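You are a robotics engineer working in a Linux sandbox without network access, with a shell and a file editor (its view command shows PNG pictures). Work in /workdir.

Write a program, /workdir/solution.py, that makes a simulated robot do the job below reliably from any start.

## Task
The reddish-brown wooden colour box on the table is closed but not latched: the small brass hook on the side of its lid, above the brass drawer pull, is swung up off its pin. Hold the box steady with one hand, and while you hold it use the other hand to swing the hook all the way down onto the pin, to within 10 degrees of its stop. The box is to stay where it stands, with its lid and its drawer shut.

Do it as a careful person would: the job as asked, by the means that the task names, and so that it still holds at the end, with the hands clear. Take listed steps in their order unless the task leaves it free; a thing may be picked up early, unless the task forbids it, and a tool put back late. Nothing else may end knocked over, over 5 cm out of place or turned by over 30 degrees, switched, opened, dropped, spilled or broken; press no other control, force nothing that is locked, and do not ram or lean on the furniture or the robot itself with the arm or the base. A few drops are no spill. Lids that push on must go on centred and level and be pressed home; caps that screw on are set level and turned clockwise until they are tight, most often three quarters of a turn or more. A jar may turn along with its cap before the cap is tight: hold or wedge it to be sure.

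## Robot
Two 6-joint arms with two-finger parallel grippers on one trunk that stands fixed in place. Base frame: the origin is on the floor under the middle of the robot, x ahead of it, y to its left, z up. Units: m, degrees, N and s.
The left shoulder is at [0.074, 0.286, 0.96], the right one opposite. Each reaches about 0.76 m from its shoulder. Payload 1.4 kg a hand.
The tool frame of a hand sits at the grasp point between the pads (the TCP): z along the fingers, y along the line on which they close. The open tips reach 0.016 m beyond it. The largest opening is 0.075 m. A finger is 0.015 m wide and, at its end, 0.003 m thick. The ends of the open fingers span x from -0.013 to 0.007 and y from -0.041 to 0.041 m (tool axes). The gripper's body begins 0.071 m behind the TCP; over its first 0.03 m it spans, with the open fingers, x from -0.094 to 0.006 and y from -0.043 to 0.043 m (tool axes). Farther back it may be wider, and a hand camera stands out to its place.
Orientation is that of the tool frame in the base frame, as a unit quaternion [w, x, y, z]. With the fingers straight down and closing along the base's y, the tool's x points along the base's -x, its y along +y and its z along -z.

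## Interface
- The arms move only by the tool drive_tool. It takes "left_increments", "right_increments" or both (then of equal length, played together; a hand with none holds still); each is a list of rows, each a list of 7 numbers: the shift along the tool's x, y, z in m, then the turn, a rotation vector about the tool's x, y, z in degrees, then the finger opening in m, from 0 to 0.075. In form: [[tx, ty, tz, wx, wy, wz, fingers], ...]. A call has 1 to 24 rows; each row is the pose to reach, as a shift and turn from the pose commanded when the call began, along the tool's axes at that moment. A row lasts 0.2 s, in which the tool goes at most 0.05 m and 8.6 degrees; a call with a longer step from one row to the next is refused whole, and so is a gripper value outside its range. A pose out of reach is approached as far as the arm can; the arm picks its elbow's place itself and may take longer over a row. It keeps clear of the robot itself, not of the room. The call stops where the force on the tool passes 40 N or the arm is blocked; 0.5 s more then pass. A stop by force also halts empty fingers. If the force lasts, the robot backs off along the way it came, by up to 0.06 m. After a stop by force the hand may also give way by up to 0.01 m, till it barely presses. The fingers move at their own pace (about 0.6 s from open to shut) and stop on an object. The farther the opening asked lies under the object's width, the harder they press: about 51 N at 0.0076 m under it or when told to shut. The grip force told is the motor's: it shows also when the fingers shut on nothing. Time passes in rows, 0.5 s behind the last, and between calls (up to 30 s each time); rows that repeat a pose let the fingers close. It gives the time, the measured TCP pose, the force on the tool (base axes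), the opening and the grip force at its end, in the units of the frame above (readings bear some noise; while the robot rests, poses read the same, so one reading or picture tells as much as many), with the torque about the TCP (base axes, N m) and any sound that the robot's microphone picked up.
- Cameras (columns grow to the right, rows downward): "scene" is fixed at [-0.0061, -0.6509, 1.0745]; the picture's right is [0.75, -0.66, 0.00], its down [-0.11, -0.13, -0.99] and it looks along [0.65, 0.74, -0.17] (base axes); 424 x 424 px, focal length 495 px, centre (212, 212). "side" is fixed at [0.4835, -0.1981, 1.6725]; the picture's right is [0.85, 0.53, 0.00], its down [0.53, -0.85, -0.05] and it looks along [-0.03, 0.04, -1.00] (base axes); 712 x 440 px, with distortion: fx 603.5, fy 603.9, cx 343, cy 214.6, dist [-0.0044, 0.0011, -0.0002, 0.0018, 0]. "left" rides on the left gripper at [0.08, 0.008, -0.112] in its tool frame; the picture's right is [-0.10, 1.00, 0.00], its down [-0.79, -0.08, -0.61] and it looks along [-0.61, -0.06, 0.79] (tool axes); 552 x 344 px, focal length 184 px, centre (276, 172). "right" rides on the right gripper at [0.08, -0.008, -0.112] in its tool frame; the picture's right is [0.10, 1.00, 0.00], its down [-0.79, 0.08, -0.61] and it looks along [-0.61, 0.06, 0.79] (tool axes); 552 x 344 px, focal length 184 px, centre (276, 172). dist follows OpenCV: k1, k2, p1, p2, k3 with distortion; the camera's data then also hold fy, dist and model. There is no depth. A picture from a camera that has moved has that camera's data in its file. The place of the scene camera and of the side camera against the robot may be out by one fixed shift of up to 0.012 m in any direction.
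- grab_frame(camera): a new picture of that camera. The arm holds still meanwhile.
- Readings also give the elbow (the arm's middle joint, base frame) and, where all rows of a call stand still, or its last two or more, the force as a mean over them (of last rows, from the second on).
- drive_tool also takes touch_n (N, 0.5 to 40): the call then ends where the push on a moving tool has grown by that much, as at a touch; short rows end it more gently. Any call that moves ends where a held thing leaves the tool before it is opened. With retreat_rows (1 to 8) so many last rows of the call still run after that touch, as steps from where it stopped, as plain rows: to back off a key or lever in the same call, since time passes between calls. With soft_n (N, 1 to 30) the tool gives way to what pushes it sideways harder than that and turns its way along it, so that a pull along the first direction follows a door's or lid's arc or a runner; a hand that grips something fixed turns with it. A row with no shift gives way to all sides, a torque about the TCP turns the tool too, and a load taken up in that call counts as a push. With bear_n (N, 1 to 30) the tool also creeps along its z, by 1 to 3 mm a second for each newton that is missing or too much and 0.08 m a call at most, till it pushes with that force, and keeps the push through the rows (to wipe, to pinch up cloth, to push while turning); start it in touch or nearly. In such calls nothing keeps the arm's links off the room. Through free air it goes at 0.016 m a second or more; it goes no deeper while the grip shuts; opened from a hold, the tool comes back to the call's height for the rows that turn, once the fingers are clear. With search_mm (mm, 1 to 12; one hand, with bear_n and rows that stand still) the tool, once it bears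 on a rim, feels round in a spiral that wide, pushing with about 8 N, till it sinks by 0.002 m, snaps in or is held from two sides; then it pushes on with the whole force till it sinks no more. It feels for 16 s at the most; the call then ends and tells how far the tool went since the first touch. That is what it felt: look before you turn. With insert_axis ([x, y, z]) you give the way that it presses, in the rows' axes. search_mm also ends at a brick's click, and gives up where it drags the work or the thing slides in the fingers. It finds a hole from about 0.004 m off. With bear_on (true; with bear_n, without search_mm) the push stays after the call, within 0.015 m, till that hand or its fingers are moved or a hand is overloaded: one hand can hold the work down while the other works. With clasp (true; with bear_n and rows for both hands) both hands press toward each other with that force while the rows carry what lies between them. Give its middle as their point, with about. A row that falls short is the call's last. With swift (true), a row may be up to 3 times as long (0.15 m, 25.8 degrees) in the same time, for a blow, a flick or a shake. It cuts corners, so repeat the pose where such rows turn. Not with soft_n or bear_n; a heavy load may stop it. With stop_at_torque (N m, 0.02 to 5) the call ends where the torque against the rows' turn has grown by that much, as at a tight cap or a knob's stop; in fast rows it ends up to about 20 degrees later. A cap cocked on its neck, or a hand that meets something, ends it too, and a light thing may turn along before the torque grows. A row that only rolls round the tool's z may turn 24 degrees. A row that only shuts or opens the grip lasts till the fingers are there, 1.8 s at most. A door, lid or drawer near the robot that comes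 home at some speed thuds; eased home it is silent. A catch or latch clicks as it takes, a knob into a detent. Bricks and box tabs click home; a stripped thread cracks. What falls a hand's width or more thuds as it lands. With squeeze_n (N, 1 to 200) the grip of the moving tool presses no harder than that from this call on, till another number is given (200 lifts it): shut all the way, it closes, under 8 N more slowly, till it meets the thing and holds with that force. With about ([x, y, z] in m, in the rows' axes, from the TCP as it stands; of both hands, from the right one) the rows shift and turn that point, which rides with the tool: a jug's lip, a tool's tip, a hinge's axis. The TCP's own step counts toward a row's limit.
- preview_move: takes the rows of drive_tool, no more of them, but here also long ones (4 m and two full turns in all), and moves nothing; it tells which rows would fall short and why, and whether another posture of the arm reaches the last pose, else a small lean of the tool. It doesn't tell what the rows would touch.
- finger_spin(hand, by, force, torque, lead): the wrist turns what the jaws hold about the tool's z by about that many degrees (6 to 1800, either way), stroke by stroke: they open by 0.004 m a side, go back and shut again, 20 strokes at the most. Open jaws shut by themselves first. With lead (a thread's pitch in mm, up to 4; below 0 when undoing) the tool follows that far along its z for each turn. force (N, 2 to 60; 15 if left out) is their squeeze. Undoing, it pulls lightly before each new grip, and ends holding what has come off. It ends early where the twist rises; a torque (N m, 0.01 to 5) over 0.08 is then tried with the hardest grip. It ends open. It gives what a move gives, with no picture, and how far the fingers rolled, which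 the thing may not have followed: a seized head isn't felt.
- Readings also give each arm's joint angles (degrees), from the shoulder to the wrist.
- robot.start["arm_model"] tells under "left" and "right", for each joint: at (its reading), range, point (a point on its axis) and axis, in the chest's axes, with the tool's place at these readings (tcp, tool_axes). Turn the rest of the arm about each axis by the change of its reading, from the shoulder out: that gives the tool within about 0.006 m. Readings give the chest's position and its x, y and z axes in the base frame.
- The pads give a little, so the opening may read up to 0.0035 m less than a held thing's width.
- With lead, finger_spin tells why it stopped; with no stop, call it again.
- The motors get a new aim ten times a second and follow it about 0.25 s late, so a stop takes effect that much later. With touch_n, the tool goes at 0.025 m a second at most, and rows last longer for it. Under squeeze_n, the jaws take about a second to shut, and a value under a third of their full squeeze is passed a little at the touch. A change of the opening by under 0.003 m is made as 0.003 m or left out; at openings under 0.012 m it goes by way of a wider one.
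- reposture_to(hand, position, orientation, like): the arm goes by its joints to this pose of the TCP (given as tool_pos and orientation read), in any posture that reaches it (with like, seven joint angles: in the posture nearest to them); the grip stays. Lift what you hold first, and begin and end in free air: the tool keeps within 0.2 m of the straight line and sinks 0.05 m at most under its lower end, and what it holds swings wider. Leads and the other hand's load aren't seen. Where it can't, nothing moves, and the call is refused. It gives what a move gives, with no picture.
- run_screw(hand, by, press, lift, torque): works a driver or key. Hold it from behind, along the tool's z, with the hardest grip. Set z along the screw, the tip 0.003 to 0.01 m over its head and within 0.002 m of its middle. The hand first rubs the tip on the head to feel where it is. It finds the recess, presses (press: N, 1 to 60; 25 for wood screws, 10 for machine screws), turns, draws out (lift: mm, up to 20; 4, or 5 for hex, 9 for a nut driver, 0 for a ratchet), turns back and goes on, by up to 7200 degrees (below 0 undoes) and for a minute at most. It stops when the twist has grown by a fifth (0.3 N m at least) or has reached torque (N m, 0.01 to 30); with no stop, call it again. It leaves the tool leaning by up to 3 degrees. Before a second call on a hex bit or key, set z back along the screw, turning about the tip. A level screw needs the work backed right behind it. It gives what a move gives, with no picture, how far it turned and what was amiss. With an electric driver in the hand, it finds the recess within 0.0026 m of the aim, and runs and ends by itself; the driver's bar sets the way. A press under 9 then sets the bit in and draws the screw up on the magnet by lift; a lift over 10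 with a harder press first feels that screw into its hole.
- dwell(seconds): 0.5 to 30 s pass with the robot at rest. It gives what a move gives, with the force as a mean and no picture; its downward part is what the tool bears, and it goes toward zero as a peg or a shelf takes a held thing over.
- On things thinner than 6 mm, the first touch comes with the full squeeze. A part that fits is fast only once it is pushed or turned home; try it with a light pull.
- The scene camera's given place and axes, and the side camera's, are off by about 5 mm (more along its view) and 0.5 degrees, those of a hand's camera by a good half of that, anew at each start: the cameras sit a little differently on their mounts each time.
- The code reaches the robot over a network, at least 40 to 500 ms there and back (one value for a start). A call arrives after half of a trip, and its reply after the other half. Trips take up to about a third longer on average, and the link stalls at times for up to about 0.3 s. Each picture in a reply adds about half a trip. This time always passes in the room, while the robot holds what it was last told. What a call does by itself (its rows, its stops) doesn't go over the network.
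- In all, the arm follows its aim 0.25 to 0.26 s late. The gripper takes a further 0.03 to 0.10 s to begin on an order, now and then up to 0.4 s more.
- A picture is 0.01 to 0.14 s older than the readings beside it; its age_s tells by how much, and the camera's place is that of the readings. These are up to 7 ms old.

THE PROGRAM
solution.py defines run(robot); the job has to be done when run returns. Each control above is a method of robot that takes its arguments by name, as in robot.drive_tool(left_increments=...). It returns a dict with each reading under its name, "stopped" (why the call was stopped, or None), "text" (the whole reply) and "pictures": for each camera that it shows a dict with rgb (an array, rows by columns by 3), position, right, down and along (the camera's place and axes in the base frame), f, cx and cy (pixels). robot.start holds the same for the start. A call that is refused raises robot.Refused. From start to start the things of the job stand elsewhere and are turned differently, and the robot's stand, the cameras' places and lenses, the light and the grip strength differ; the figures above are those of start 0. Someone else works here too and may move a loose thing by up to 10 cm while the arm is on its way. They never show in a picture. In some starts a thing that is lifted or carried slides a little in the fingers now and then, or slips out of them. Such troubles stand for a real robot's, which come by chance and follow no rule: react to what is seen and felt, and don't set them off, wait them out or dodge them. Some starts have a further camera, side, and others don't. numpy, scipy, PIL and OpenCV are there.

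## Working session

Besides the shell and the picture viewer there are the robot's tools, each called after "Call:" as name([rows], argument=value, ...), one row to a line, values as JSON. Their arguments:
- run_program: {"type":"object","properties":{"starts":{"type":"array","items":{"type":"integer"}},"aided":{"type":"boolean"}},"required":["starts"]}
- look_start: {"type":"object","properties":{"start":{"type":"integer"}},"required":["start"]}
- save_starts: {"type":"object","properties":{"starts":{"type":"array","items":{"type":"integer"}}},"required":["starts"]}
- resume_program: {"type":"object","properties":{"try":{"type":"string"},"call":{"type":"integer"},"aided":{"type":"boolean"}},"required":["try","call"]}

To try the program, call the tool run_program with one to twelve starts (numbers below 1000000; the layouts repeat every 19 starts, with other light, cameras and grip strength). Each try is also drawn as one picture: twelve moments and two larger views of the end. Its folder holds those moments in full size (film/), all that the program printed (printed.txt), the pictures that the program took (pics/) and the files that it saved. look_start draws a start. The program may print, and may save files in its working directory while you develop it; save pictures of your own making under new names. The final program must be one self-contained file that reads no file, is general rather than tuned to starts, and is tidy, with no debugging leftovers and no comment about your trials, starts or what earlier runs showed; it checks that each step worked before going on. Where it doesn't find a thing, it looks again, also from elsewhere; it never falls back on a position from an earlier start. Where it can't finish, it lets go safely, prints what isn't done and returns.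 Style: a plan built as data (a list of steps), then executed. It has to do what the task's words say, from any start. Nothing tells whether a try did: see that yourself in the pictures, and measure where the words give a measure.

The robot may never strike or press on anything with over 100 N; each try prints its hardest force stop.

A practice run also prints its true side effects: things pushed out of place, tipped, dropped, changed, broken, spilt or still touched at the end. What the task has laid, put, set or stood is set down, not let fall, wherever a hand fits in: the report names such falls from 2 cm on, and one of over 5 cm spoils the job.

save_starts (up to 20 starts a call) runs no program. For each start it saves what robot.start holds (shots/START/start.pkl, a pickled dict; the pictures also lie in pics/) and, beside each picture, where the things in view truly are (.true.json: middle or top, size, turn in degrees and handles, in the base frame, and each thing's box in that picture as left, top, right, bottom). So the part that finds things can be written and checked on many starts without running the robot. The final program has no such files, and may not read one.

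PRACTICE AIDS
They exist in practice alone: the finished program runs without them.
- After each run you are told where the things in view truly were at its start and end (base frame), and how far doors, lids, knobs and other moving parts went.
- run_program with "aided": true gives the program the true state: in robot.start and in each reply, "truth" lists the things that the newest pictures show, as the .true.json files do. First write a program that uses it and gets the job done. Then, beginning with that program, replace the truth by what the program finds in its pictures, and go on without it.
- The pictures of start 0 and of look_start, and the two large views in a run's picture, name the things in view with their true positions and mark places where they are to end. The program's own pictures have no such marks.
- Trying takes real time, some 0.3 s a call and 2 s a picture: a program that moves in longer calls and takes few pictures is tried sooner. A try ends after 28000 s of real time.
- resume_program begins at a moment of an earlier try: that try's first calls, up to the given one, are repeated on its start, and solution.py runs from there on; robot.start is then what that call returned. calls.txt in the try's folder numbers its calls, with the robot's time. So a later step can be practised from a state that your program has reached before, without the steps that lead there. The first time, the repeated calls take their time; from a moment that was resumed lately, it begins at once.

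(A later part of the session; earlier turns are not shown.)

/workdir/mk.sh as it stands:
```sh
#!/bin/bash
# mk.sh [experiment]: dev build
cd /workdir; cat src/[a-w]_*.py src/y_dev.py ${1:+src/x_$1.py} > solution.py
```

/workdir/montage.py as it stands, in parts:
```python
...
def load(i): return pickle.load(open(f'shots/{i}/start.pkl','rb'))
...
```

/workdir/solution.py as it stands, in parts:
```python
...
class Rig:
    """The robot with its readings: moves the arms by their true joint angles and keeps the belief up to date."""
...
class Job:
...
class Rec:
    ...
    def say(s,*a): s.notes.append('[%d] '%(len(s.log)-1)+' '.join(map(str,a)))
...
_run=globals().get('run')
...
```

```bash
cd /workdir; cat src/f_job.py src/g_plan.py src/y_dev.py
```

```text
# ---------------------------------------------------------------- the job
LATCHED = 5  # degrees from the stop that count as home
PRESS = 8  # N on the lid
RELEASE = np.array([(0, -6, 0), (-10, -3, 2)]) * MM  # off the hook: out first, so as not to drag it back
CATCHES = -11  # mm above the pivot; lower down the fingertip has passed the seams
SECOND_TRIES = [(0, 0, 0), (2, -1, 0), (2, -0.5, -2), (3.5, -1.5, 2)]  # shifts of its way, stroke by stroke (mm)


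class Job:
    def __init__(self, robot):
        self.rig = Rig(robot)
        self.stroke = self.hold = self.stand = self.angle = None
        self.strokes_made, self.way_out = 0, {}

    def go_to_one_of(self, hand, choices):
        for q in choices:
            if self.rig.route(hand, q, self.rig.opening[hand]) is not None:
                return self.rig.travel(hand, q)
        raise Setback(f"the {hand} hand has no place to look from")

    def go_home(self, hand):
        rig = self.rig
        self.back_off(hand)
        if abs(rig.read_joints(hand) - rig.home[hand]).max() > 4 or rig.opening[hand] != OPEN:
            rig.travel(hand, rig.home[hand] + rig.belief.offset(hand), OPEN)

    def back_off(self, hand):
        """Takes a hand that is at the box out and up, by the shifts and to the height noted when it went there."""
        rig = self.rig
        if hand in self.way_out:
            shifts, height = self.way_out.pop(hand)
            pose, rig.trim[hand] = rig.tool(hand), np.zeros(3)
            for shift in shifts:
                pose = shifted(pose, shift)
                rig.step(hand, pose)
            rig.step(hand, shifted(pose, (height - pose[2, 3]) * Z))

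    def settle(self, hand, pose, tolerance, tries=5):
        """Steps toward a pose, looking after each step, till the tool is within the tolerance (mm along each axis)."""
        for _ in range(tries):
            self.rig.step(hand, pose)
            seen = self.rig.look(hand)
            if np.all(abs(self.rig.tool(hand)[:3, 3] - pose[:3, 3]) < np.multiply(tolerance, MM)):
                return hand in seen
        return False

    # ---- the steps of the plan
    def find_box(self):
        rig = self.rig
        self.let_go()
        for hand, y in ((None, 0), ("right", -0.2), ("left", 0.2), ("right", 0.05), ("left", -0.05)):
            if hand:
                rig.belief.put_box(0.62, y, 0)
                self.go_to_one_of(hand, find_views(rig, hand, np.zeros(3), (0.42, 0.5), (140, 220), (35, 55),
                                                   lambda eyes: eyes[:, 2]))
            sighting = rig.search([rig.view(name) for name in rig.fixed_cameras + list(HANDS)])
            if sighting:
                rig.belief = sighting.belief
            if hand:
                self.go_home(hand)
            if sighting:
                return
        raise Setback("the box was not found")

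    def find_front(self):
        """Each hand looks at the box, which also shows how far its readings are off; the pull marks the front."""
        rig, evidence = self.rig, 0
        self.let_go()
        for count, hand in enumerate(HANDS * 3):
            slant = (0.5, 0.5, 0.9, 0.9, 0.7, 0.7)[count]
            self.go_to_one_of(hand, find_views(rig, hand, TOP / 2 * Z, (0.27, 0.34), (-180, 180), (25, 50),
                                               lambda eyes: 2 * np.minimum(abs(unit(eyes)[:, 1]), slant)))
            views = rig.look(*rig.fixed_cameras, hand)
            evidence += sum(rig.belief.pull_evidence(view) for view in views.values())
            self.go_home(hand)
            if count and abs(evidence) > 0.9:
                if evidence < 0:
                    rig.belief.turn_box_round()
                rig.front_known = True
                return
        raise Setback("the front of the box could not be told from its back")

    def choose_poses(self):
        self.let_go()
        pairs = []
        for stroke in find_strokes(self.rig)[:10]:
            hold = find_hold(self.rig, stroke)
            pairs += [(stroke, hold)] if hold else []
            if hold and hold.score > 22:
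                break
        if not pairs:
            raise Setback("the hook is out of reach")
        self.stroke, self.hold = max(pairs, key=lambda pair: pair[0].score + pair[1].score)

    def hold_box(self):
        rig, (_, hand, pose) = self.rig, self.hold
        above = shifted(pose, 0.05 * Z)
        rig.travel(hand, rig.solve(hand, above)[0], SHUT)
        rig.look(*rig.fixed_cameras, hand)
        self.way_out[hand] = [], above[2, 3]
        for height in (0.02, 0.004):
            self.settle(hand, shifted(pose, height * Z), (6, 6, 3), tries=3)
        for height in (0, -0.002):
            rig.step(hand, shifted(pose, height * Z))
        rig.press_down(hand, PRESS)
        rig.look(hand)
        self.check_hold()
        self.stand = rig.belief.box()

    def check_hold(self):
        rig, hand = self.rig, self.hold.hand
        tip = place(rig.tool(hand), TIP[None])[0]
        if np.any(abs(tip - TOP * Z) > np.r_[HALF - 0.005, 0.012]) or rig.support(hand) < 3:
            raise Setback("the hand does not bear on the lid")

    def read_hook(self):
        """Looks at the hook from close by, and from elsewhere if it doesn't show clearly."""
        rig, hand, tried = self.rig, self.stroke.hand, [np.ones(3)]

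        def liking(eyes):
            apart = np.linalg.norm(eyes[:, None] - tried, axis=-1).min(1)
            off = eyes - PIVOT
            return 2 * np.minimum(-0.14 * off[:, 1] / np.sum(off * off, 1), 0.9) + 2 * np.minimum(apart / 0.06, 1)

        for _ in range(4):
            self.go_to_one_of(hand, find_views(rig, hand, PIVOT - 0.012 * Z, (0.12, 0.22), (-160, -20), (8, 50),
                                               liking))
            view = rig.look(hand).get(hand)
            self.angle, clearness = rig.belief.hook_angle(view) if view else (None, 0)
            if clearness > 0.08:
                return
            tried.append(place(rig.tool(hand), CAMERA_PLACE[None])[0])
        self.angle = None
        raise Setback("the hook could not be made out")

    def swing_hook(self):
        """The fingertip goes just off the box's face and takes the hook along by its tab.

        Where it catches on an edge or a seam, it lifts and goes on a little farther out."""
        rig, (_, hand, opening, rest) = self.rig, self.stroke
        pose = partial(stroke_pose, rest)
        self.check_hold()
        rig.travel(hand, rig.solve(hand, pose(HOVER))[0], opening)
        rig.look(hand)
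        self.way_out[hand] = RELEASE, pose(HOVER)[2, 3]
        if not self.settle(hand, pose(EDGE), (3, 1.5, 4), tries=5):
            raise Setback("the fingertip is not seen above the hook")
        way = WAY + SECOND_TRIES[self.strokes_made % len(SECOND_TRIES)]
        self.strokes_made += 1
        k = 0
        while k < len(way):
            self.settle(hand, pose(way[k]), (2, 1.5, 3.5), tries=2)
            _, off, height = stroke_spot(rest, rig.tool(hand))
            if height > max(way[k, 2] + 5.5, CATCHES) and off < way[k, 1] + 1:
                way[:, 1] += 1.2
                if way[k, 1] > 7:
                    raise Setback("the fingertip keeps catching on the box")
                rig.trim[hand], k = np.zeros(3), max(0, np.sum(way[:, 2] > height + 1) - 1)
            else:
                k += 1
        self.back_off(hand)

    def check_hook(self):
        self.read_hook()
        if self.angle > LATCHED:
            raise Setback(f"the hook stands {self.angle} degrees from its stop")

    def let_go(self):
        for hand in (self.stroke.hand, other(self.stroke.hand)) if self.stroke else HANDS:
            self.go_home(hand)

    def check_box(self):
        """With its lid and its drawer shut the box has the outline that the pictures are matched with."""
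        rig = self.rig
        try:
            seen = rig.look(*rig.fixed_cameras, *HANDS)
        except BoxMoved:
            seen = True
        change = difference(self.stand, rig.belief.box())
        if not seen or np.linalg.norm(change[:3]) > 0.04 or abs(np.degrees(change[5])) > 20:
            raise Setback("the box is not seen where it stood")


# ---------------------------------------------------------------- the plan
# After a setback the work goes on from the step's first fallback, after a second one from the next, and so on.
Step = namedtuple("Step", "name action fallbacks")
PLAN = [
    Step("find the box", Job.find_box, ["find the box"]),
    Step("find its front", Job.find_front, ["find the box"] * 2),
    Step("choose poses", Job.choose_poses, ["choose poses", "find the box"]),
    Step("hold the box", Job.hold_box, ["choose poses", "choose poses", "find the box"]),
    Step("find the hook", Job.read_hook, ["find the box"] * 2),
    Step("swing the hook down", Job.swing_hook, ["choose poses"] * 3),
    Step("check the hook", Job.check_hook, ["swing the hook down"] * 2 + ["choose poses", "swing the hook down"] * 2),
    Step("let go", Job.let_go, ["let go"] * 2),
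    Step("check the box", Job.check_box, []),
]
AFTER_A_MOVE = ["choose poses"] * 2 + ["find the box"] * 3


def run(robot):
    job, names, index = Job(robot), [step.name for step in PLAN], 0
    fallbacks, after_a_move = [iter(step.fallbacks) for step in PLAN], iter(AFTER_A_MOVE)
    while index < len(PLAN):
        try:
            PLAN[index].action(job)
            index += 1
        except (Setback, robot.Refused) as setback:
            print(f"{names[index]}: {setback}")
            fallback = next(after_a_move if isinstance(setback, BoxMoved) else fallbacks[index], None)
            if fallback is None:
                break
            index = min(index, names.index(fallback))
    if index == len(PLAN):
        print(f"Done: the hook is seen {max(job.angle, 0)} degrees from its stop.")
        return
    for hand in HANDS:
        try:
            job.go_home(hand)
        except (Setback, robot.Refused) as setback:
            print(f"The {hand} hand stays where it is: {setback}")
    print("Not done:", ", ".join(names[index:]))


import pickle,time
class Rec:
    """records every call"""
    def __init__(s,robot):
        s._r=robot; s.start=robot.start; s.Refused=robot.Refused; s.log=[('start',{},robot.start)]; s.truth={}; s.notes=[]; s.hooks=[]
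        s.note_truth(robot.start)
    def note_truth(s,r):
        for t in r.get('truth',[]) or []: s.truth[t['name']]=t
    def __getattr__(s,n):
        def f(**kw):
            r=getattr(s._r,n)(**kw); s.log.append((n,kw,r)); s.note_truth(r); return r
        return f
    def say(s,*a): s.notes.append('[%d] '%(len(s.log)-1)+' '.join(map(str,a)))
    def save(s):
        pickle.dump(s.log,open('log.pkl','wb')); pickle.dump(s.hooks,open('hooks.pkl','wb')); open('notes.txt','w').write('\n'.join(s.notes)+'\n')
np.set_printoptions(precision=1,suppress=True,linewidth=200)
def _wrap(cls,name):
    def deco(g):
        f=getattr(cls,name); setattr(cls,name,lambda self,*a,**k:g(f,self,*a,**k))
    return deco
def _tip(T): return place(T,np.array([[0,0,0.016]]))[0]*1e3
@_wrap(Rig,'step')
def _(f,s,hand,pose,*a,**k):
    q0=s.read_joints(hand); r=f(s,hand,pose,*a,**k); s._target=pose
    s.robot.say('step',hand,'to',_tip(pose),'err',_tip(s.tool(hand))-_tip(pose),'dq',s.read_joints(hand)-q0,'lag',s.kinematics[hand].inverse(s.aim[hand])[0]-s.read_joints(hand),'F',s.reading[hand+'_force']); return r
@_wrap(Rig,'support')
def _(f,s,hand):
    r=f(s,hand); s.robot.say('support',hand,r,'tip',_tip(s.tool(hand)),'lag',s.kinematics[hand].inverse(s.aim[hand])[0]-s.read_joints(hand),s.reading[hand+'_mean force']); return r
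@_wrap(Rig,'travel')
def _(f,s,hand,goal,*a,**k):
    s._target=np.linalg.inv(s.belief.box())@s.kinematics[hand].forward(goal)[0]; s.robot.say('travel',hand,goal.round()); return f(s,hand,goal,*a,**k)
@_wrap(Rig,'try_place')
def _(f,s,views,rough=None):
    r=f(s,views,rough); s._seen=' '.join('%s %d/%d'%(v.name,a,b) for v,a,b in zip(views,r.hits,r.pieces))
    if rough is not None: s.robot.say('   try',np.round(rough,2)*[100,100,1],s._seen)
    return r
@_wrap(Rig,'look')
def _(f,s,*c):
    h=c[-1]; t=time.process_time(); r=f(s,*c); hk=s.robot.truth.get('brass hook',{}).get('now')
    s.robot.say('  look',s._seen,'err',_tip(s.tool(h))-_tip(s._target) if h in HANDS and hasattr(s,'_target') else '','hook',hk,'%.1fs'%(time.process_time()-t)); return r
@_wrap(Belief,'hook_angle')
def _(f,s,v):
    r=f(s,v); REC.say('  hook_angle',r[0],round(float(r[1]),2)); REC.hooks.append((len(REC.log)-1,v.name,s.box_in(v),v.free.astype(np.uint8),r)); return r
@_wrap(Belief,'pull_evidence')
def _(f,s,v):
    r=f(s,v); REC.say('  pull',v.name,round(float(r),2)); return r
def angles(R):
    z=R[:,2]; lean=np.degrees(np.arcsin(z[1])); tilt=np.degrees(np.arctan2(z[0],-z[2])); M=(turn(-Y,tilt)@turn(X,lean)@np.array([[0,1,0],[1,0,0],[0,0,-1]])).T@R
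    return np.round([np.degrees(np.arctan2(M[1,0],M[0,0])),lean,tilt])
@_wrap(Job,'choose_poses')
def _(f,s):
    f(s); REC.say('CHOSE box',s.rig.belief.x[:4]*[1e3,1e3,1e3,1],s.stroke.hand,'open' if s.stroke.opening>0 else 'shut','%.0f+%.0f'%(s.stroke.score,s.hold.score),angles(s.stroke.rest[:3,:3]),'hold',_tip(s.hold.pose),'slant',round(np.degrees(np.arccos(-s.hold.pose[2,2]))),'off',s.rig.belief.offset('left'),s.rig.belief.offset('right'))
def _named(st):
    def f(job):
        REC.say('STEP',st.name)
        try: getattr(Job,st.action.__name__)(job)
        except Setback as e: REC.say('SETBACK',e,job.rig.reading['stopped']); raise
    return st._replace(action=f)
PLAN=[_named(st) for st in PLAN]
_run=globals().get('run')
def run(robot):
    global REC
    REC=Rec(robot)
    try: (globals().get('main') or _run)(REC)
    finally: REC.save()
```

```bash
cd /workdir; ls runs | tr '\n' ' '; echo; ls shots | tr '\n' ' '; echo; for d in shots/*; do ls $d/pics 2>/dev/null | grep -c side.png; done | tr '\n' ' '; echo; ls shots/3 shots/3/pics; cat shots/3/pics/*side*.true.json | head -60; ls runs/018_start7; cat sm.py
```

```text
002_start8 003_start16 004_start16 005_start0 005_start10 005_start11 005_start12 005_start14 005_start16 005_start2 005_start3 005_start4 005_start5 005_start7 005_start8 006_start4 006_start8 007_start0 007_start10 008_start0 008_start10 009_start3 009_start5 009_start7 010_start11 010_start14 010_start5 010_start7 011_start1 011_start12 011_start13 011_start15 011_start16 011_start17 011_start18 011_start2 011_start4 011_start6 011_start8 011_start9 012_start1 012_start18 012_start3 012_start5 012_start7 012_start9 013_start19 013_start21 014_start3 015_start3 016_start3 017_start1 017_start11 017_start14 017_start3 017_start5 017_start7 018_start11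 018_start22 018_start26 018_start30 018_start7 
0 1 10 11 12 13 14 15 16 17 18 2 3 4 5 6 7 8 9 
1 1 1 1 1 1 1 1 1 1 1 1 1 1 1 1 1 1 1 
shots/3:
pics
start.pkl

shots/3/pics:
000_left.json
000_left.png
000_left.true.json
000_right.json
000_right.png
000_right.true.json
000_scene.json
000_scene.png
000_scene.true.json
000_side.json
000_side.png
000_side.true.json
{"time_s": 0.0, "things": [{"name": "mahogany colour box", "centre": [0.653, 0.054, 0.789], "size": [0.207, 0.154, 0.058], "yaw": 30.0, "tilt": 0, "foot_top_z": [0.76, 0.818], "box": [196, 258, 321, 340]}, {"name": "brass hook", "centre": [0.686, -0.014, 0.825], "handles": [[0.68, -0.02, 0.827]], "moves": "turns", "axis": [-0.49, 0.87, 0.0], "pivot": [0.698, -0.007, 0.826], "now": 80.0, "shut_open": [0.0, 80.0]}]}calls.txt
film
film.png
hooks.pkl
log.pkl
notes.txt
pics
printed.txt
solution.py
import sys,re,glob,pickle
for d in sorted(glob.glob(f'/workdir/runs/{sys.argv[1]}_*'),key=lambda d:int(d.split('start')[-1])):
    try: N=open(d+'/notes.txt').read().split('\n')
    except: print(d,'no notes'); continue
    ch=[re.sub(r'\s+',' ',l.split('CHOSE box')[1].split(' off')[0]) for l in N if 'CHOSE' in l]
    ha=[' '.join(l.split()[2:]) for l in N if 'hook_angle' in l]
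    su=[l.split()[3] for l in N if ' support ' in l]
    lag=[[abs(float(x)) for x in l.split('lag [')[1].split(']')[0].split()] for l in N if ' step ' in l]
    print(d.split('/')[-1],len(N),ch,'hook',ha,'F',su[-2:],'wristlag',max([max(l[3:5]) for l in lag] or [0]))
    P=open(d+'/printed.txt').read().strip().split('\n')
    if len(P)>1 or not P[0].startswith('Done'): print('    ',P[-6:])
```

```bash
cd /workdir; for r in 013_start19 013_start21 018_start22 018_start26 018_start30; do echo $r $(ls runs/$r/pics | grep -c side.png); done; cat runs/018_start22/notes.txt | cut -c1-200 | head -70; cat lib.py
```

```text
013_start19 6
013_start21 6
018_start22 6
018_start26 6
018_start30 6
[0] STEP find the box
[4]    try [66.  6. 30.] side 52/55 scene 66/66 left 0/0 right 0/0
[4] STEP find its front
[4] travel left [ 32.  33.  71.  42. 115.  -9.]
[9]   look side 51/55 scene 66/66 left 55/68 err [ 6.2  6.5 -0.5] hook 80.0 0.4s
[9]   pull side 0.0
[9]   pull scene 0.0
[9]   pull left 1.0
[9] travel left [31. 17. 87. 76. 90. 29.]
[10] travel right [ 14.  46.  61.  27.  71. -22.]
[16]   look side 48/51 scene 66/66 right 57/75 err [-7.9  7.9  8. ] hook 80.0 1.2s
[16]   pull side 0.0
[16]   pull scene 0.0
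[16]   pull right 1.0
[16] travel right [32. 15. 89. 73. 90. 33.]
[18] STEP choose poses
[18] CHOSE box [664.   65.9 762.9  30.1] right shut 35+26 [ 3.  6. 65.] hold [-13.9  39.1  80.6] slant 37 off [-1.4  1.  -1.  -0.3 -0.3 -3.5] [ 0.8 -1.1  1.1 -3.6  0.2  2.3]
[18] STEP hold the box
[18] travel left [19. 55. 46. 42. 86.  3.]
[22]   look side 47/48 scene 66/66 left 67/73 err [-0.8 -2.7  0.8] hook 80.0 0.4s
[23] step left to [-13.9  39.1 100.6] err [-0.8 -0.   2.5] dq [-0.2 -1.7 10.  -9.  -0.3 -0.8] lag [-0.1  0.1 -0.1  0.   0.1  0.1] F [-3.6, 0.8, -1.1]
[24]   look left 73/79 err [-1.2 -0.4  2.7] hook 80.0 0.1s
[25] step left to [-13.9  39.1  84.6] err [-0.3  2.1 -3. ] dq [-0.1  0.6  3.7 -4.1  0.3  0.1] lag [ 0.  -0.3 -0.2 -0.1 -0.1  0.1] F [5.5, -2.5, 0.0]
[26]   look left 72/81 err [ 0.2  2.5 -3. ] hook 80.0 0.1s
[27] step left to [-13.9  39.1  80.6] err [-0.3  0.   0.2] dq [ 0.2 -0.2  0.9 -1.3  0.1  0.2] lag [-0.   0.  -0.6  0.4 -0.1  0.1] F [1.7, -0.6, -0.8]
[28] step left to [-13.9  39.1  78.6] err [ 0.3 -2.1  5.9] dq [ 0.1 -0.2 -0.1 -0.2  0.1  0.2] lag [-0.2  0.4 -0.2  0.3 -0.2 -0.1] F [6.2, -2.1, 0.6]
[30] support left 2.82 tip [-15.5  40.4  79.9] lag [ 0.   1.5 -0.1  2.3  0.1 -0. ] [1.91, -0.53, 2.82]
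[32] support left 2.67 tip [-15.5  41.   79.2] lag [ 0.   1.8  0.9  2.7  0.3 -0.1] [-5.35, 2.13, 2.67]
[34] support left 6.08 tip [-15.8  40.9  78.8] lag [-0.   2.3  1.2  3.8  0.3 -0.1] [4.07, -1.51, 6.08]
[36] support left 5.81 tip [-16.2  41.2  78.2] lag [-0.1  2.9  1.5  4.8  0.4 -0.2] [-3.44, 1.29, 5.81]
[38] support left 8.99 tip [-15.4  42.1  78. ] lag [ 0.1  3.6  1.5  6.3  0.6 -0.2] [5.36, -1.67, 8.99]
[39]   look left 70/81 err [-0.7  2.1  2.5] hook 79.9 0.2s
[40] support left 9.05 tip [-14.6  41.2  81.2] lag [ 0.1  3.6  1.5  6.3  0.6 -0.2] [5.11, -1.98, 9.05]
[40] STEP find the hook
[40] travel right [ 10.  69.  46.   2.  34. -59.]
[43]   look right 56/80 err [-5.3  0.9 -1.6] hook 79.8 0.9s
[43]   hook_angle 79 0.2
[43] STEP swing the hook down
[44] support left 8.61 tip [-14.8  41.3  81.2] lag [ 0.   3.8  0.9  6.8  0.5 -0.2] [4.21, -1.49, 8.61]
[44] travel right [ 16.  64.  63. -11.  71.  86.]
[47]   look right 46/69 err [1.1 0.1 6.6] hook 79.7 0.8s
[48] step right to [ -5.9 -86.2  85.6] err [-0.6 -0.6  2.5] dq [ 0.1  2.6 -0.4 -0.7  0.4 -1.2] lag [ 0.   0.1 -0.4  0.2 -0.  -0. ] F [1.2, 0.3, -0.1]
[49]   look right 44/76 err [-1.   0.1  2.9] hook 79.7 0.7s
[50] step right to [ -5.9 -85.2  78.6] err [-2.9 -0.2 -0.8] dq [ 0.1  0.7  0.9 -1.2  0.4  0.3] lag [ 0.   0.6 -1.6  0.9 -0.2 -0.2] F [-1.1, -0.2, -0.6]
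[51]   look right 47/78 err [-2.9 -0.2 -1.1] hook 79.6 0.7s
[52] step right to [ -5.9 -85.2  78.6] err [ 1.  -0.2  0.5] dq [-0.   0.9 -2.1  1.  -0.4 -0.3] lag [ 0.1 -0.1 -0.1  0.1  0.1  0.2] F [1.1, -0.1, 0.4]
[53]   look right 38/77 err [ 0.7 -0.8  0.3] hook 79.6 0.6s
[54] step right to [ -5.9 -84.2  74.6] err [-0.1 -0.2 -0. ] dq [ 0.2  0.1  0.9 -1.1  0.6  0.2] lag [-0.   0.2 -0.8  0.5 -0.3 -0. ] F [-2.4, -0.4, 1.9]
[55]   look right 44/75 err [ 0.2 -0.2  0.3] hook 79.6 0.7s
[56] step right to [ -5.9 -84.2  70.6] err [0.6 0.  1.5] dq [-0.   0.6 -0.4 -0.3 -0.3  0.1] lag [ 0.   0.1 -0.3  0.2  0.1 -0.1] F [2.3, 0.5, -0.5]
[57]   look right 48/75 err [ 0.6 -1.3  1.2] hook 73.8 0.7s
[58] step right to [ -5.9 -84.2  66.6] err [ 1.3 -0.5 -1.4] dq [ 0.2  0.9 -0.4 -0.4  0.3 -0.1] lag [-0.  -0.4  0.3 -0.1 -0.2  0.1] F [0.4, 0.0, -0.9]
[59]   look right 45/71 err [ 1.2  0.9 -1.5] hook 55.9 0.7s
[60] step right to [ -5.9 -84.2  62.6] err [ 0.3  1.7 -1.9] dq [ 0.   0.4  0.3 -0.8 -0.2  0. ] lag [-0.1 -0.4 -0.1  0.3 -0.1 -0.1] F [-5.8, -1.3, 0.8]
[61]   look right 37/71 err [-0.1  0.8 -1.8] hook 47.2 0.8s
[62] step right to [ -5.9 -84.2  58.6] err [ 0.1 -0.8  2.8] dq [-0.2  0.1 -0.2 -0.2 -0.3 -0.2] lag [ 0.   0.1 -0.3  0.4 -0.   0. ] F [-1.3, -0.2, 0.2]
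[63]   look right 39/72 err [0.2 0.3 2.6] hook 34.8 0.7s
[64] step right to [ -3.6 -84.2  54.8] err [-0.3  0.2 -0.3] dq [ 0.1  1.4 -1.5  0.5  0.1  0.1] lag [-0.  -0.  -0.2 -0.  -0.1 -0.1] F [-0.4, -0.4, 0.5]
[65]   look right 41/69 err [-0.4  1.5 -0.9] hook 29.6 0.8s
[66] step right to [ -3.6 -84.2  54.8] err [-1.7  0.3 -2.8] dq [-0.2  0.1  0.5 -0.7 -0.2 -0.1] lag [ 0.  -0.1 -0.8  0.7  0.1 -0.1] F [-1.2, -0.6, 0.0]
[67]   look right 48/71 err [-1.8 -0.4 -2.3] hook 26.7 0.7s
[68] step right to [ -1.3 -84.2  51. ] err [0.7 1.6 4.1] dq [ 0.3  0.7 -1.9  1.   0.3  0.1] lag [-0.2  0.5 -0.7  0.3 -0.2 -0.1] F [5.4, 2.1, -1.6]
[69]   look right 35/69 err [0.3 1.  3.5] hook 22.2 0.9s
[70] step right to [  1.1 -84.2  47.1] err [ 0.9 -1.7 -0.6] dq [-0.2  2.1 -2.5  0.5 -0.1  0.1] lag [ 0.  -0.2  0.1  0.1 -0.1 -0.2] F [-2.2, -0.3, 0.2]
[71]   look right 36/61 err [ 0.4 -1.8 -0.6] hook -0.0 0.8s
[72] step right to [  1.1 -84.2  47.1] err [-2.2  0.  -4.9] dq [ 0.1 -0.2  1.  -0.4  0.1 -0.2] lag [ 0.  -0.1 -0.8  0.4 -0.1  0. ] F [-1.7, -1.0, -0.3]
[73]   look right 44/62 err [-2.5  0.1 -4. ] hook -0.0 0.8s
[74] step right to [  4.1 -84.2  44.6] err [ 0.6 -0.5  5.1] dq [ 0.2  0.6 -2.2  0.7  0.3  0.3] lag [-0.   0.6 -1.2  1.1 -0.2 -0.2] F [1.9, 1.1, -1.2]
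[75]   look right 35/61 err [ 0.7 -1.7  4.3] hook -0.0 0.8s
[76] step right to [  4.1 -84.2  44.6] err [ 1.2 -1.2  4.7] dq [-0.1  0.4 -1.   0.7 -0.8 -0.3] lag [ 0.2  0.2 -0.   0.   0.5  0. ] F [-2.4, -0.6, 1.2]
import pickle,glob,sys,os
exec(''.join(open(f).read() for f in sorted(glob.glob('/workdir/src/[a-w]_*.py'))))
np.set_printoptions(precision=2,suppress=True,linewidth=200)
TR=pickle.load(open('/workdir/truth.pkl','rb'))
def tbox(i):
    x,y,z,yaw=TR[i%19]; return frame(turn(Z,yaw),[x,y,z])
def tpose(r,h):
    w,x,y,z=r[h+'_orientation']; return frame(Rotation.from_quat([x,y,z,w]).as_matrix(),r[h+'_tool_pos'])
def shots(run):
    L=pickle.load(open(f'/workdir/runs/{run}/log.pkl','rb')); last=L[0][2]; out=[]
    for n,kw,r in L:
        if n=='grab_frame': out.append((kw['camera'],r['pictures'][kw['camera']],last))
        elif 'left_tool_pos' in r: last=r
    return L[0][2],out
def draw(view,box,sc=2,front=True,dbg=True):
    im=cv2.resize((view.rgb*(0.6+0.4*view.free[...,None])).astype(np.uint8)[:,:,::-1],None,fx=sc,fy=sc,interpolation=cv2.INTER_CUBIC)
    S=lambda p:tuple(int(round(v*16)) for v in ((p+.5)*sc-.5))
    if False:
        for c,n,f,l,e,t,k in zip(*DEBUG):
            col=(0,255,0) if t>.4 and abs(e)<1 else (0,0,255) if t>.4 else (255,100,0)
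            cv2.circle(im,S(c),24,col,-1,cv2.LINE_AA,4)
    else:
        for p,q,o,k in box_lines(np.linalg.inv(box)[:3,3],front):
            for x in view.project(place(box,np.linspace(p,q,30))):
                if abs(x).max()<2000: cv2.circle(im,S(x),14,(0,255,0),-1,cv2.LINE_AA,4)
    return im
def mont(ims,n,f='dbg/a.png'):
    h=max(i.shape[0] for i in ims); w=max(i.shape[1] for i in ims)
    ims=[np.pad(i,((0,h-i.shape[0]),(0,w-i.shape[1]),(0,0))) for i in ims]
    while len(ims)%n: ims.append(ims[0]*0)
    cv2.imwrite('/workdir/'+f,np.vstack([np.hstack(ims[j:j+n]) for j in range(0,len(ims),n)]))
def mkview(bel,name,p,r):
    v=View(name,p); K=bel.kinematics; q={h:K[h].inverse(tpose(r,h))[0] for h in HANDS}
    if name in HANDS:
        v.joints=q[name]; v.mount=np.linalg.inv(tpose(r,name))@v.pose; v.opening=r[name+'_gripper_width']
        if v.opening>0.07: bel.see_fingers(v)
        v.cover_own_hand(bel.tool_in(v))
    for h in HANDS:
        if h!=name: v.cover_balls(bel.camera(v,bel.x),K[h].balls(q[h]+bel.offset(h),r[h+'_gripper_width']))
    return v
class Done(Exception): pass
class Replay:
    """feeds a logged run to the code that made it"""
    class Refused(Exception): pass
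    def __init__(s,run,stop=1e9):
        s.L=pickle.load(open(f'/workdir/runs/{run}/log.pkl','rb')); s.start=s.L[0][2]; s.i=0; s.stop=stop
    def __getattr__(s,n):
        def f(**kw):
            s.i+=1
            if s.i>s.stop or s.i>=len(s.L): raise Done
            assert s.L[s.i][0]==n,(s.i,n,s.L[s.i][0]); return s.L[s.i][2]
        return f
def replay(run,stop=1e9):
    """gives {call: (belief, view)} for each look, by the run's own solution.py"""
    g={}; exec(open(f'/workdir/runs/{run}/solution.py').read(),g); R=Replay(run,stop); out={}
    look=g['Rig'].look; view=g['Rig'].view
    def v(s,n): s._v=view(s,n); return s._v
    def l(s,*c):
        r=look(s,*c); out[R.i]=(copy.deepcopy(s.belief),s._v,s.tool(c[-1]) if c[-1] in HANDS else None); return r
    g['Rig'].look=l; g['Rig'].view=v; g['Rec'].save=lambda s:None
    try: g['run'](R)
    except Done: pass
    return out,g
def overlay(bel,v,sc=3,crop=None):
    im=draw(v,bel.box_in(v),sc); S=lambda p:tuple(int(round(x*16)) for x in ((p+.5)*sc-.5))
    op=v.opening if v.opening>0.01 else SHUT
    for p,q,o,k in finger_lines(op):
        for x in v.project(place(bel.tool_in(v),np.linspace(p,q,4))): cv2.circle(im,S(x),14,(255,255,0),-1,cv2.LINE_AA,4)
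    for x in v.project(place(bel.box_in(v),PIVOT+STUDS[:,:3])): cv2.circle(im,S(x),20,(255,0,0),-1,cv2.LINE_AA,4)
    return im if crop is None else im[crop[1]*sc:crop[3]*sc,crop[0]*sc:crop[2]*sc]
```

```bash
cd /workdir; cat t16.py; cat t19.py; python3 -c "
import pickle
T=pickle.load(open('truth.pkl','rb'))
for k in sorted(T): print(k,T[k])"
```

```text
from lib import *
import time, multiprocessing as mp
class Fake:
    def __init__(s,st): s.start=st
def angles(R):
    z=R[:,2]; lean=np.degrees(np.arcsin(z[1])); tilt=np.degrees(np.arctan2(z[0],-z[2])); M=(turn(-Y,tilt)@turn(X,lean)@np.array([[0,1,0],[1,0,0],[0,0,-1]])).T@R
    return np.round([np.degrees(np.arctan2(M[1,0],M[0,0])),lean,tilt])
def job(a):
    i,seed,sh=a
    st=pickle.load(open(f'shots/{i}/start.pkl','rb')); J=Job(Fake(st)); J.let_go=lambda:None; rig=J.rig; rig.rng=np.random.default_rng(seed); d=np.random.default_rng(seed+100*i).uniform(-1,1,3)*[sh,sh,sh*200]
    rig.belief.put_box(TR[i][0]+d[0],TR[i][1]+d[1],TR[i][3]+d[2]); t=time.time(); s=f'{i} {(rig.belief.x[[0,1,3]]*[100,100,1]).round()}'
    try: J.choose_poses()
    except Setback: return s+' NONE'
    sk,H=J.stroke,J.hold; q=rig.solve(H.hand,H.pose)[0]; qs,sp,re=rig.solve(sk.hand,np.array([stroke_pose(sk.rest,x) for x in (HOVER,WAY[-1])]))
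    gap=ball_gap(rig.kinematics[H.hand].balls(q,SHUT),rig.kinematics[sk.hand].balls(qs,sk.opening).reshape(-1,4))
    return s+f' {sk.score:.0f}+{H.score:.0f} {sk.hand} {"open" if sk.opening>0 else "shut"} {angles(sk.rest[:3,:3])} sp {sp.min():.0f} re {re.min()*1e3:.0f} hold {place(H.pose,np.array([[0,0,.016]]))[0,:2].round(3)*1e3} slant {np.degrees(np.arccos(-H.pose[2,2])):.0f} gap {gap*1e3:.0f} %.1fs'%(time.time()-t)
if __name__=='__main__':
    with mp.Pool(2) as p:
        for r in p.map(job,[(i,k,float(sys.argv[3]) if len(sys.argv)>3 else 0) for i in eval(sys.argv[1]) for k in range(int(sys.argv[2]))]): print(r)
from lib import *
L=pickle.load(open(f'runs/{sys.argv[1]}/log.pkl','rb'))
ims=[cv2.resize(list(L[int(i)][2]['pictures'].values())[0]['rgb'][:,:,::-1],None,fx=1.3,fy=1.3,interpolation=cv2.INTER_CUBIC) for i in sys.argv[2:]]
mont(ims,2)
0 (np.float64(0.5738), np.float64(-0.1379), 0.76, np.float64(-51.8))
1 (np.float64(0.7145), np.float64(-0.0666), 0.76, np.float64(-47.0))
2 (np.float64(0.6147), np.float64(0.0807), 0.76, np.float64(-45.0))
3 (np.float64(0.652), np.float64(0.0557), 0.76, np.float64(30.0))
4 (np.float64(0.6449), np.float64(-0.1201), 0.76, np.float64(-22.1))
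5 (np.float64(0.718), np.float64(-0.0592), 0.76, np.float64(-95.0))
6 (np.float64(0.5949), np.float64(-0.164), 0.76, np.float64(-58.8))
7 (np.float64(0.6442), np.float64(-0.0439), 0.76, np.float64(55.6))
8 (np.float64(0.677), np.float64(-0.114), 0.76, np.float64(-89.2))
9 (np.float64(0.631), np.float64(-0.0812), 0.76, np.float64(-99.9))
10 (np.float64(0.6101), np.float64(0.099), 0.76, np.float64(-3.7))
11 (np.float64(0.538), np.float64(-0.0863), 0.76, np.float64(79.8))
12 (np.float64(0.6238), np.float64(-0.022), 0.76, np.float64(9.1))
13 (np.float64(0.5901), np.float64(-0.0652), 0.76, np.float64(-34.9))
14 (np.float64(0.5698), np.float64(0.063), 0.76, np.float64(169.3))
15 (np.float64(0.6089), np.float64(-0.0691), 0.76, np.float64(-67.0))
16 (np.float64(0.6369), np.float64(0.0781), 0.76, np.float64(-112.2))
17 (np.float64(0.5888), np.float64(-0.2209), 0.76, np.float64(-52.2))
18 (np.float64(0.6319), np.float64(-0.1009), 0.76, np.float64(-113.0))
```

```bash
cd /workdir
cat > src/x_sim.py <<'EOF'
def main(robot):
    """dev only: hides the side camera and displaces the belief as if the box had stood elsewhere"""
    rng=np.random.default_rng(int(abs(np.sum(robot.start['pictures']['scene']['rgb'][::7,::7].astype(int)))))
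    if NOSIDE: robot.start['pictures'].pop('side')
    when=rng.choice(WHEN); a=rng.uniform(0,2*np.pi); d=rng.uniform(*DIST); dy=rng.uniform(-15,15); state={'done':False}
    def move(rig):
        if not state['done']:
            state['done']=True; rig.belief.x[[0,1,3]]+=[d*np.cos(a),d*np.sin(a),dy]; robot.say('MOVED',when,round(d*1e3),round(np.degrees(a)),round(dy))
    if when=='front':
        f=Job.find_front; Job.find_front=lambda s:(move(s.rig),f(s))[1]
    if when in('hold','descent'):
        g=Job.choose_poses; Job.choose_poses=lambda s:(move(s.rig),g(s))[1]
    if when=='descent':
        look=Rig.look
        def l(s,*c):
            if state['done'] and 'skipped' not in state: state['skipped']=1; return {}
            return look(s,*c)
        Rig.look=l
    _run(robot)
NOSIDE=True; WHEN=['front','hold','hold','descent']; DIST=(0.02,0.10)
EOF
./mk.sh sim; python3 -c "import ast;ast.parse(open('solution.py').read())"
```

```text
(no output)
```

Call:
run_program(starts=[0,2,4,6,9,10,12,16], aided=true)

```text
start 0: the program ran to its end; ended at 209 s after 80 calls; force stops 0; side effects: none; picture: runs/019_start0/film.png
truly, at the start (base frame, m): mahogany colour box middle [0.572, -0.139, 0.789], turned -52.0 degrees; brass hook middle [0.51, -0.182, 0.825], turned to 80.0 degrees (shut 0.0, open 80.0); brass drawer pull middle [0.51, -0.188, 0.779], turned to 0.1 degrees (shut 0.0, open 85.0); colour box lid middle [0.574, -0.138, 0.832], turned to -0.0 degrees (shut 0.0, open 100.0); colour box drawer middle [0.56, -0.149, 0.771], slid to 0.0 (shut 0.0, open 0.11)
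truly, at the end (base frame, m): mahogany colour box middle [0.572, -0.139, 0.789], turned -52.0 degrees; brass hook middle [0.518, -0.192, 0.812], turned to -0.0 degrees (shut 0.0, open 80.0); brass drawer pull middle [0.51, -0.188, 0.779], turned to 1.3 degrees (shut 0.0, open 85.0); colour box lid middle [0.574, -0.138, 0.832], turned to -0.0 degrees (shut 0.0, open 100.0); colour box drawer middle [0.56, -0.149, 0.771], slid to 0.0 (shut 0.0, open 0.11)
truly, parts that move: brass hook turns from 0 (shut) to 80 (open) degrees: 80 at the start, -0 to 80 on the way, -0 at the end; brass drawer pull turns from 0 (shut) to 85 (open) degrees: 0.1 at the start, 0.1 to 1.3 on the way, 1.3 at the end; colour box lid turns from 0 (shut) to 100 (open) degrees: -0 at the start, -0 to -0 on the way, -0 at the end; colour box drawer slides from 0 (shut) to 110 (open) mm: 0 at the start, 0 to 0 on the way, 0 at the end; right ribbon tab turns from 0 (shut) to 50 (open) degrees: -1 at the start, -1 to -1 on the way, -1 at the end; left ribbon tab turns from 0 (shut) to 50 (open) degrees: -0 at the start, -0 to -0 on the way, -0 at the end; supply drawer slides from 0 (shut) to 320 (open) mm: 0 at the start, 0 to 0 on the way, 0 at the end
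hold the box: the box has been moved
Done: the hook is seen 0 degrees from its stop.

start 2: the program ran to its end; ended at 196 s after 84 calls; force stops 0; side effects: none; picture: runs/019_start2/film.png
truly, at the start (base frame, m): mahogany colour box middle [0.613, 0.079, 0.789], turned -45.0 degrees; brass hook middle [0.557, 0.03, 0.825], turned to 80.0 degrees (shut 0.0, open 80.0); brass drawer pull middle [0.557, 0.024, 0.779], turned to 0.1 degrees (shut 0.0, open 85.0); colour box lid middle [0.615, 0.081, 0.832], turned to -0.0 degrees (shut 0.0, open 100.0); colour box drawer middle [0.602, 0.068, 0.771], slid to 0.0 (shut 0.0, open 0.11)
truly, at the end (base frame, m): mahogany colour box middle [0.613, 0.08, 0.789], turned -45.0 degrees; brass hook middle [0.565, 0.021, 0.812], turned to -0.0 degrees (shut 0.0, open 80.0); brass drawer pull middle [0.557, 0.024, 0.779], turned to 1.3 degrees (shut 0.0, open 85.0); colour box lid middle [0.614, 0.081, 0.832], turned to -0.0 degrees (shut 0.0, open 100.0); colour box drawer middle [0.601, 0.068, 0.771], slid to 0.0 (shut 0.0, open 0.11)
truly, parts that move: brass hook turns from 0 (shut) to 80 (open) degrees: 80 at the start, -0 to 80 on the way, -0 at the end; brass drawer pull turns from 0 (shut) to 85 (open) degrees: 0.1 at the start, 0.1 to 1.3 on the way, 1.3 at the end; colour box lid turns from 0 (shut) to 100 (open) degrees: -0 at the start, -0 to -0 on the way, -0 at the end; colour box drawer slides from 0 (shut) to 110 (open) mm: 0 at the start, 0 to 0 on the way, 0 at the end; left ribbon tab turns from 0 (shut) to 50 (open) degrees: -0 at the start, -0 to -0 on the way, -0 at the end; pen drawer slides from 0 (shut) to 320 (open) mm: 0 at the start, 0 to 0 on the way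, 0 at the end
hold the box: the box has been moved
Done: the hook is seen 1 degrees from its stop.

start 4: the program ran to its end; ended at 254 s after 95 calls; force stops 0; side effects: none; picture: runs/019_start4/film.png
truly, at the start (base frame, m): mahogany colour box middle [0.644, -0.122, 0.789], turned -22.0 degrees; brass hook middle [0.611, -0.19, 0.825], turned to 80.0 degrees (shut 0.0, open 80.0); brass drawer pull middle [0.614, -0.195, 0.779], turned to 0.1 degrees (shut 0.0, open 85.0); colour box lid middle [0.645, -0.12, 0.832], turned to -0.0 degrees (shut 0.0, open 100.0); colour box drawer middle [0.638, -0.137, 0.771], slid to 0.0 (shut 0.0, open 0.11)
truly, at the end (base frame, m): mahogany colour box middle [0.644, -0.122, 0.789], turned -22.0 degrees; brass hook middle [0.623, -0.195, 0.812], turned to -0.0 degrees (shut 0.0, open 80.0); brass drawer pull middle [0.614, -0.195, 0.779], turned to 1.6 degrees (shut 0.0, open 85.0); colour box lid middle [0.645, -0.12, 0.832], turned to -0.0 degrees (shut 0.0, open 100.0); colour box drawer middle [0.638, -0.137, 0.771], slid to 0.0 (shut 0.0, open 0.11)
truly, parts that move: brass hook turns from 0 (shut) to 80 (open) degrees: 80 at the start, -0 to 80 on the way, -0 at the end; brass drawer pull turns from 0 (shut) to 85 (open) degrees: 0.1 at the start, 0.1 to 1.6 on the way, 1.6 at the end; colour box lid turns from 0 (shut) to 100 (open) degrees: -0 at the start, -0 to -0 on the way, -0 at the end; colour box drawer slides from 0 (shut) to 110 (open) mm: 0 at the start, 0 to 0 on the way, 0 at the end; right ribbon tab turns from 0 (shut) to 50 (open) degrees: -1 at the start, -1 to -1 on the way, -1 at the end; supply drawer slides from 0 (shut) to 320 (open) mm: 0 at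 the start, 0 to 0 on the way, 0 at the end
find its front: the box has been moved
Done: the hook is seen 1 degrees from its stop.

start 6: the program ran to its end; ended at 197 s after 90 calls; force stops 0; side effects: none; picture: runs/019_start6/film.png
truly, at the start (base frame, m): mahogany colour box middle [0.593, -0.165, 0.789], turned -59.0 degrees; brass hook middle [0.526, -0.2, 0.825], turned to 80.0 degrees (shut 0.0, open 80.0); brass drawer pull middle [0.525, -0.206, 0.779], turned to 0.1 degrees (shut 0.0, open 85.0); colour box lid middle [0.595, -0.164, 0.832], turned to -0.0 degrees (shut 0.0, open 100.0); colour box drawer middle [0.579, -0.174, 0.771], slid to 0.0 (shut 0.0, open 0.11)
truly, at the end (base frame, m): mahogany colour box middle [0.593, -0.165, 0.789], turned -59.0 degrees; brass hook middle [0.533, -0.211, 0.812], turned to -0.0 degrees (shut 0.0, open 80.0); brass drawer pull middle [0.525, -0.206, 0.779], turned to 1.3 degrees (shut 0.0, open 85.0); colour box lid middle [0.595, -0.164, 0.832], turned to -0.0 degrees (shut 0.0, open 100.0); colour box drawer middle [0.579, -0.174, 0.771], slid to 0.0 (shut 0.0, open 0.11)
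truly, parts that move: brass hook turns from 0 (shut) to 80 (open) degrees: 80 at the start, 0 to 80 on the way, -0 at the end; brass drawer pull turns from 0 (shut) to 85 (open) degrees: 0.1 at the start, 0.1 to 1.3 on the way, 1.3 at the end; colour box lid turns from 0 (shut) to 100 (open) degrees: -0 at the start, -0 to -0 on the way, -0 at the end; colour box drawer slides from 0 (shut) to 110 (open) mm: 0 at the start, 0 to 0 on the way, 0 at the end; supply drawer slides from 0 (shut) to 320 (open) mm: 0 at the start, 0 to 0 on the way, 0 at the end; right ribbon tab turns from 0 (shut) to 50 (open) degrees: -1 at the start, -1 to -1 on the way, -1 at the end
hold the box: the box has been moved
Done: the hook is seen 1 degrees from its stop.

start 9: the program ran to its end; ended at 196 s after 88 calls; force stops 0; side effects: none; picture: runs/019_start9/film.png
truly, at the start (base frame, m): mahogany colour box middle [0.629, -0.081, 0.789], turned -100.0 degrees; brass hook middle [0.555, -0.063, 0.825], turned to 80.0 degrees (shut 0.0, open 80.0); brass drawer pull middle [0.551, -0.067, 0.779], turned to 0.1 degrees (shut 0.0, open 85.0); colour box lid middle [0.631, -0.081, 0.832], turned to -0.0 degrees (shut 0.0, open 100.0); colour box drawer middle [0.613, -0.078, 0.771], slid to 0.0 (shut 0.0, open 0.11)
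truly, at the end (base frame, m): mahogany colour box middle [0.629, -0.081, 0.789], turned -100.0 degrees; brass hook middle [0.553, -0.076, 0.812], turned to -0.0 degrees (shut 0.0, open 80.0); brass drawer pull middle [0.551, -0.067, 0.779], turned to 1.2 degrees (shut 0.0, open 85.0); colour box lid middle [0.631, -0.081, 0.832], turned to -0.0 degrees (shut 0.0, open 100.0); colour box drawer middle [0.613, -0.078, 0.771], slid to 0.0 (shut 0.0, open 0.11)
truly, parts that move: brass hook turns from 0 (shut) to 80 (open) degrees: 80 at the start, -0 to 80 on the way, -0 at the end; brass drawer pull turns from 0 (shut) to 85 (open) degrees: 0.1 at the start, 0.1 to 1.2 on the way, 1.2 at the end; colour box lid turns from 0 (shut) to 100 (open) degrees: -0 at the start, -0 to -0 on the way, -0 at the end; colour box drawer slides from 0 (shut) to 110 (open) mm: 0 at the start, 0 to 0 on the way, 0 at the end; supply drawer slides from 0 (shut) to 320 (open) mm: 0 at the start, 0 to 0 on the way, 0 at the end; right ribbon tab turns from 0 (shut) to 50 (open) degrees: -1 at the start, -1 to -1 on the way, -1 at the end
find its front: the box has been moved
Done: the hook is seen 0 degrees from its stop.

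start 10: the program ran to its end; ended at 221 s after 88 calls; force stops 0; side effects: none; picture: runs/019_start10/film.png
truly, at the start (base frame, m): mahogany colour box middle [0.61, 0.097, 0.789], turned -4.0 degrees; brass hook middle [0.601, 0.022, 0.825], turned to 80.0 degrees (shut 0.0, open 80.0); colour box lid middle [0.61, 0.099, 0.832], turned to -0.0 degrees (shut 0.0, open 100.0); colour box drawer middle [0.609, 0.081, 0.771], slid to 0.0 (shut 0.0, open 0.11); brass drawer pull middle [0.605, 0.018, 0.779], turned to 0.1 degrees (shut 0.0, open 85.0)
truly, at the end (base frame, m): mahogany colour box middle [0.609, 0.097, 0.789], turned -3.0 degrees; brass hook middle [0.612, 0.021, 0.812], turned to -0.0 degrees (shut 0.0, open 80.0); colour box lid middle [0.609, 0.099, 0.832], turned to -0.0 degrees (shut 0.0, open 100.0); colour box drawer middle [0.608, 0.081, 0.771], slid to 0.0 (shut 0.0, open 0.11); brass drawer pull middle [0.604, 0.018, 0.779], turned to 1.3 degrees (shut 0.0, open 85.0)
truly, parts that move: brass hook turns from 0 (shut) to 80 (open) degrees: 80 at the start, -0 to 80 on the way, -0 at the end; colour box lid turns from 0 (shut) to 100 (open) degrees: -0 at the start, -0 to -0 on the way, -0 at the end; colour box drawer slides from 0 (shut) to 110 (open) mm: 0 at the start, 0 to 0 on the way, 0 at the end; brass drawer pull turns from 0 (shut) to 85 (open) degrees: 0.1 at the start, 0.1 to 1.3 on the way, 1.3 at the end; pen drawer slides from 0 (shut) to 320 (open) mm: 0 at the start, 0 to 0 on the way, 0 at the end; right ribbon tab turns from 0 (shut) to 50 (open) degrees: -1 at the start, -1 to -1 on the way, -1 at the end; left ribbon tab turns from 0 (shut) to 50 (open) degrees: -0 at the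 start, -0 to -0 on the way, -0 at the end
hold the box: the box has been moved
Done: the hook is seen 0 degrees from its stop.

start 12: the program ran to its end; ended at 229 s after 90 calls; force stops 0; side effects: none; picture: runs/019_start12/film.png
truly, at the start (base frame, m): mahogany colour box middle [0.624, -0.024, 0.789], turned 9.0 degrees; brass hook middle [0.632, -0.099, 0.825], turned to 80.0 degrees (shut 0.0, open 80.0); colour box lid middle [0.624, -0.022, 0.832], turned to -0.0 degrees (shut 0.0, open 100.0); brass drawer pull middle [0.637, -0.103, 0.779], turned to 0.1 degrees (shut 0.0, open 85.0); colour box drawer middle [0.627, -0.04, 0.771], slid to 0.0 (shut 0.0, open 0.11)
truly, at the end (base frame, m): mahogany colour box middle [0.624, -0.024, 0.789], turned 9.0 degrees; brass hook middle [0.644, -0.097, 0.812], turned to -0.0 degrees (shut 0.0, open 80.0); colour box lid middle [0.624, -0.022, 0.832], turned to -0.0 degrees (shut 0.0, open 100.0); brass drawer pull middle [0.637, -0.103, 0.779], turned to 1.3 degrees (shut 0.0, open 85.0); colour box drawer middle [0.627, -0.04, 0.771], slid to 0.0 (shut 0.0, open 0.11)
truly, parts that move: brass hook turns from 0 (shut) to 80 (open) degrees: 80 at the start, -0 to 80 on the way, -0 at the end; colour box lid turns from 0 (shut) to 100 (open) degrees: -0 at the start, -0 to -0 on the way, -0 at the end; brass drawer pull turns from 0 (shut) to 85 (open) degrees: 0.1 at the start, 0.1 to 1.3 on the way, 1.3 at the end; colour box drawer slides from 0 (shut) to 110 (open) mm: 0 at the start, 0 to 0 on the way, 0 at the end; right ribbon tab turns from 0 (shut) to 50 (open) degrees: -1 at the start, -1 to -1 on the way, -1 at the end; supply drawer slides from 0 (shut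) to 320 (open) mm: 0 at the start, 0 to 0 on the way, 0 at the end
hold the box: the box has been moved
Done: the hook is seen 1 degrees from its stop.

start 16: the program ran to its end; ended at 184 s after 80 calls; force stops 0; side effects: none; picture: runs/019_start16/film.png
truly, at the start (base frame, m): mahogany colour box middle [0.635, 0.079, 0.789], turned -112.0 degrees; brass hook middle [0.567, 0.112, 0.825], turned to 80.0 degrees (shut 0.0, open 80.0); brass drawer pull middle [0.562, 0.109, 0.779], turned to 0.1 degrees (shut 0.0, open 85.0); colour box lid middle [0.637, 0.078, 0.832], turned to -0.0 degrees (shut 0.0, open 100.0); colour box drawer middle [0.62, 0.085, 0.771], slid to 0.0 (shut 0.0, open 0.11)
truly, at the end (base frame, m): mahogany colour box middle [0.635, 0.079, 0.789], turned -113.0 degrees; brass hook middle [0.563, 0.1, 0.812], turned to -0.0 degrees (shut 0.0, open 80.0); brass drawer pull middle [0.562, 0.11, 0.779], turned to 1.2 degrees (shut 0.0, open 85.0); colour box lid middle [0.637, 0.078, 0.832], turned to -0.0 degrees (shut 0.0, open 100.0); colour box drawer middle [0.62, 0.085, 0.771], slid to 0.0 (shut 0.0, open 0.11)
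truly, parts that move: brass hook turns from 0 (shut) to 80 (open) degrees: 80 at the start, -0 to 80 on the way, -0 at the end; brass drawer pull turns from 0 (shut) to 85 (open) degrees: 0.1 at the start, 0.1 to 1.2 on the way, 1.2 at the end; colour box lid turns from 0 (shut) to 100 (open) degrees: -0 at the start, -0 to -0 on the way, -0 at the end; colour box drawer slides from 0 (shut) to 110 (open) mm: 0 at the start, 0 to 0 on the way, 0 at the end; right ribbon tab turns from 0 (shut) to 50 (open) degrees: -1 at the start, -1 to -1 on the way, -1 at the end; supply drawer slides from 0 (shut) to 320 (open) mm: 0 at the start, 0 to 0 on the way, 0 at the end; pen drawer slides from 0 (shut) to 320 (open) mm: 0 at the start, 0 to 0 on the way, 0 at the end
find its front: the box has been moved
Done: the hook is seen 0 degrees from its stop.
```

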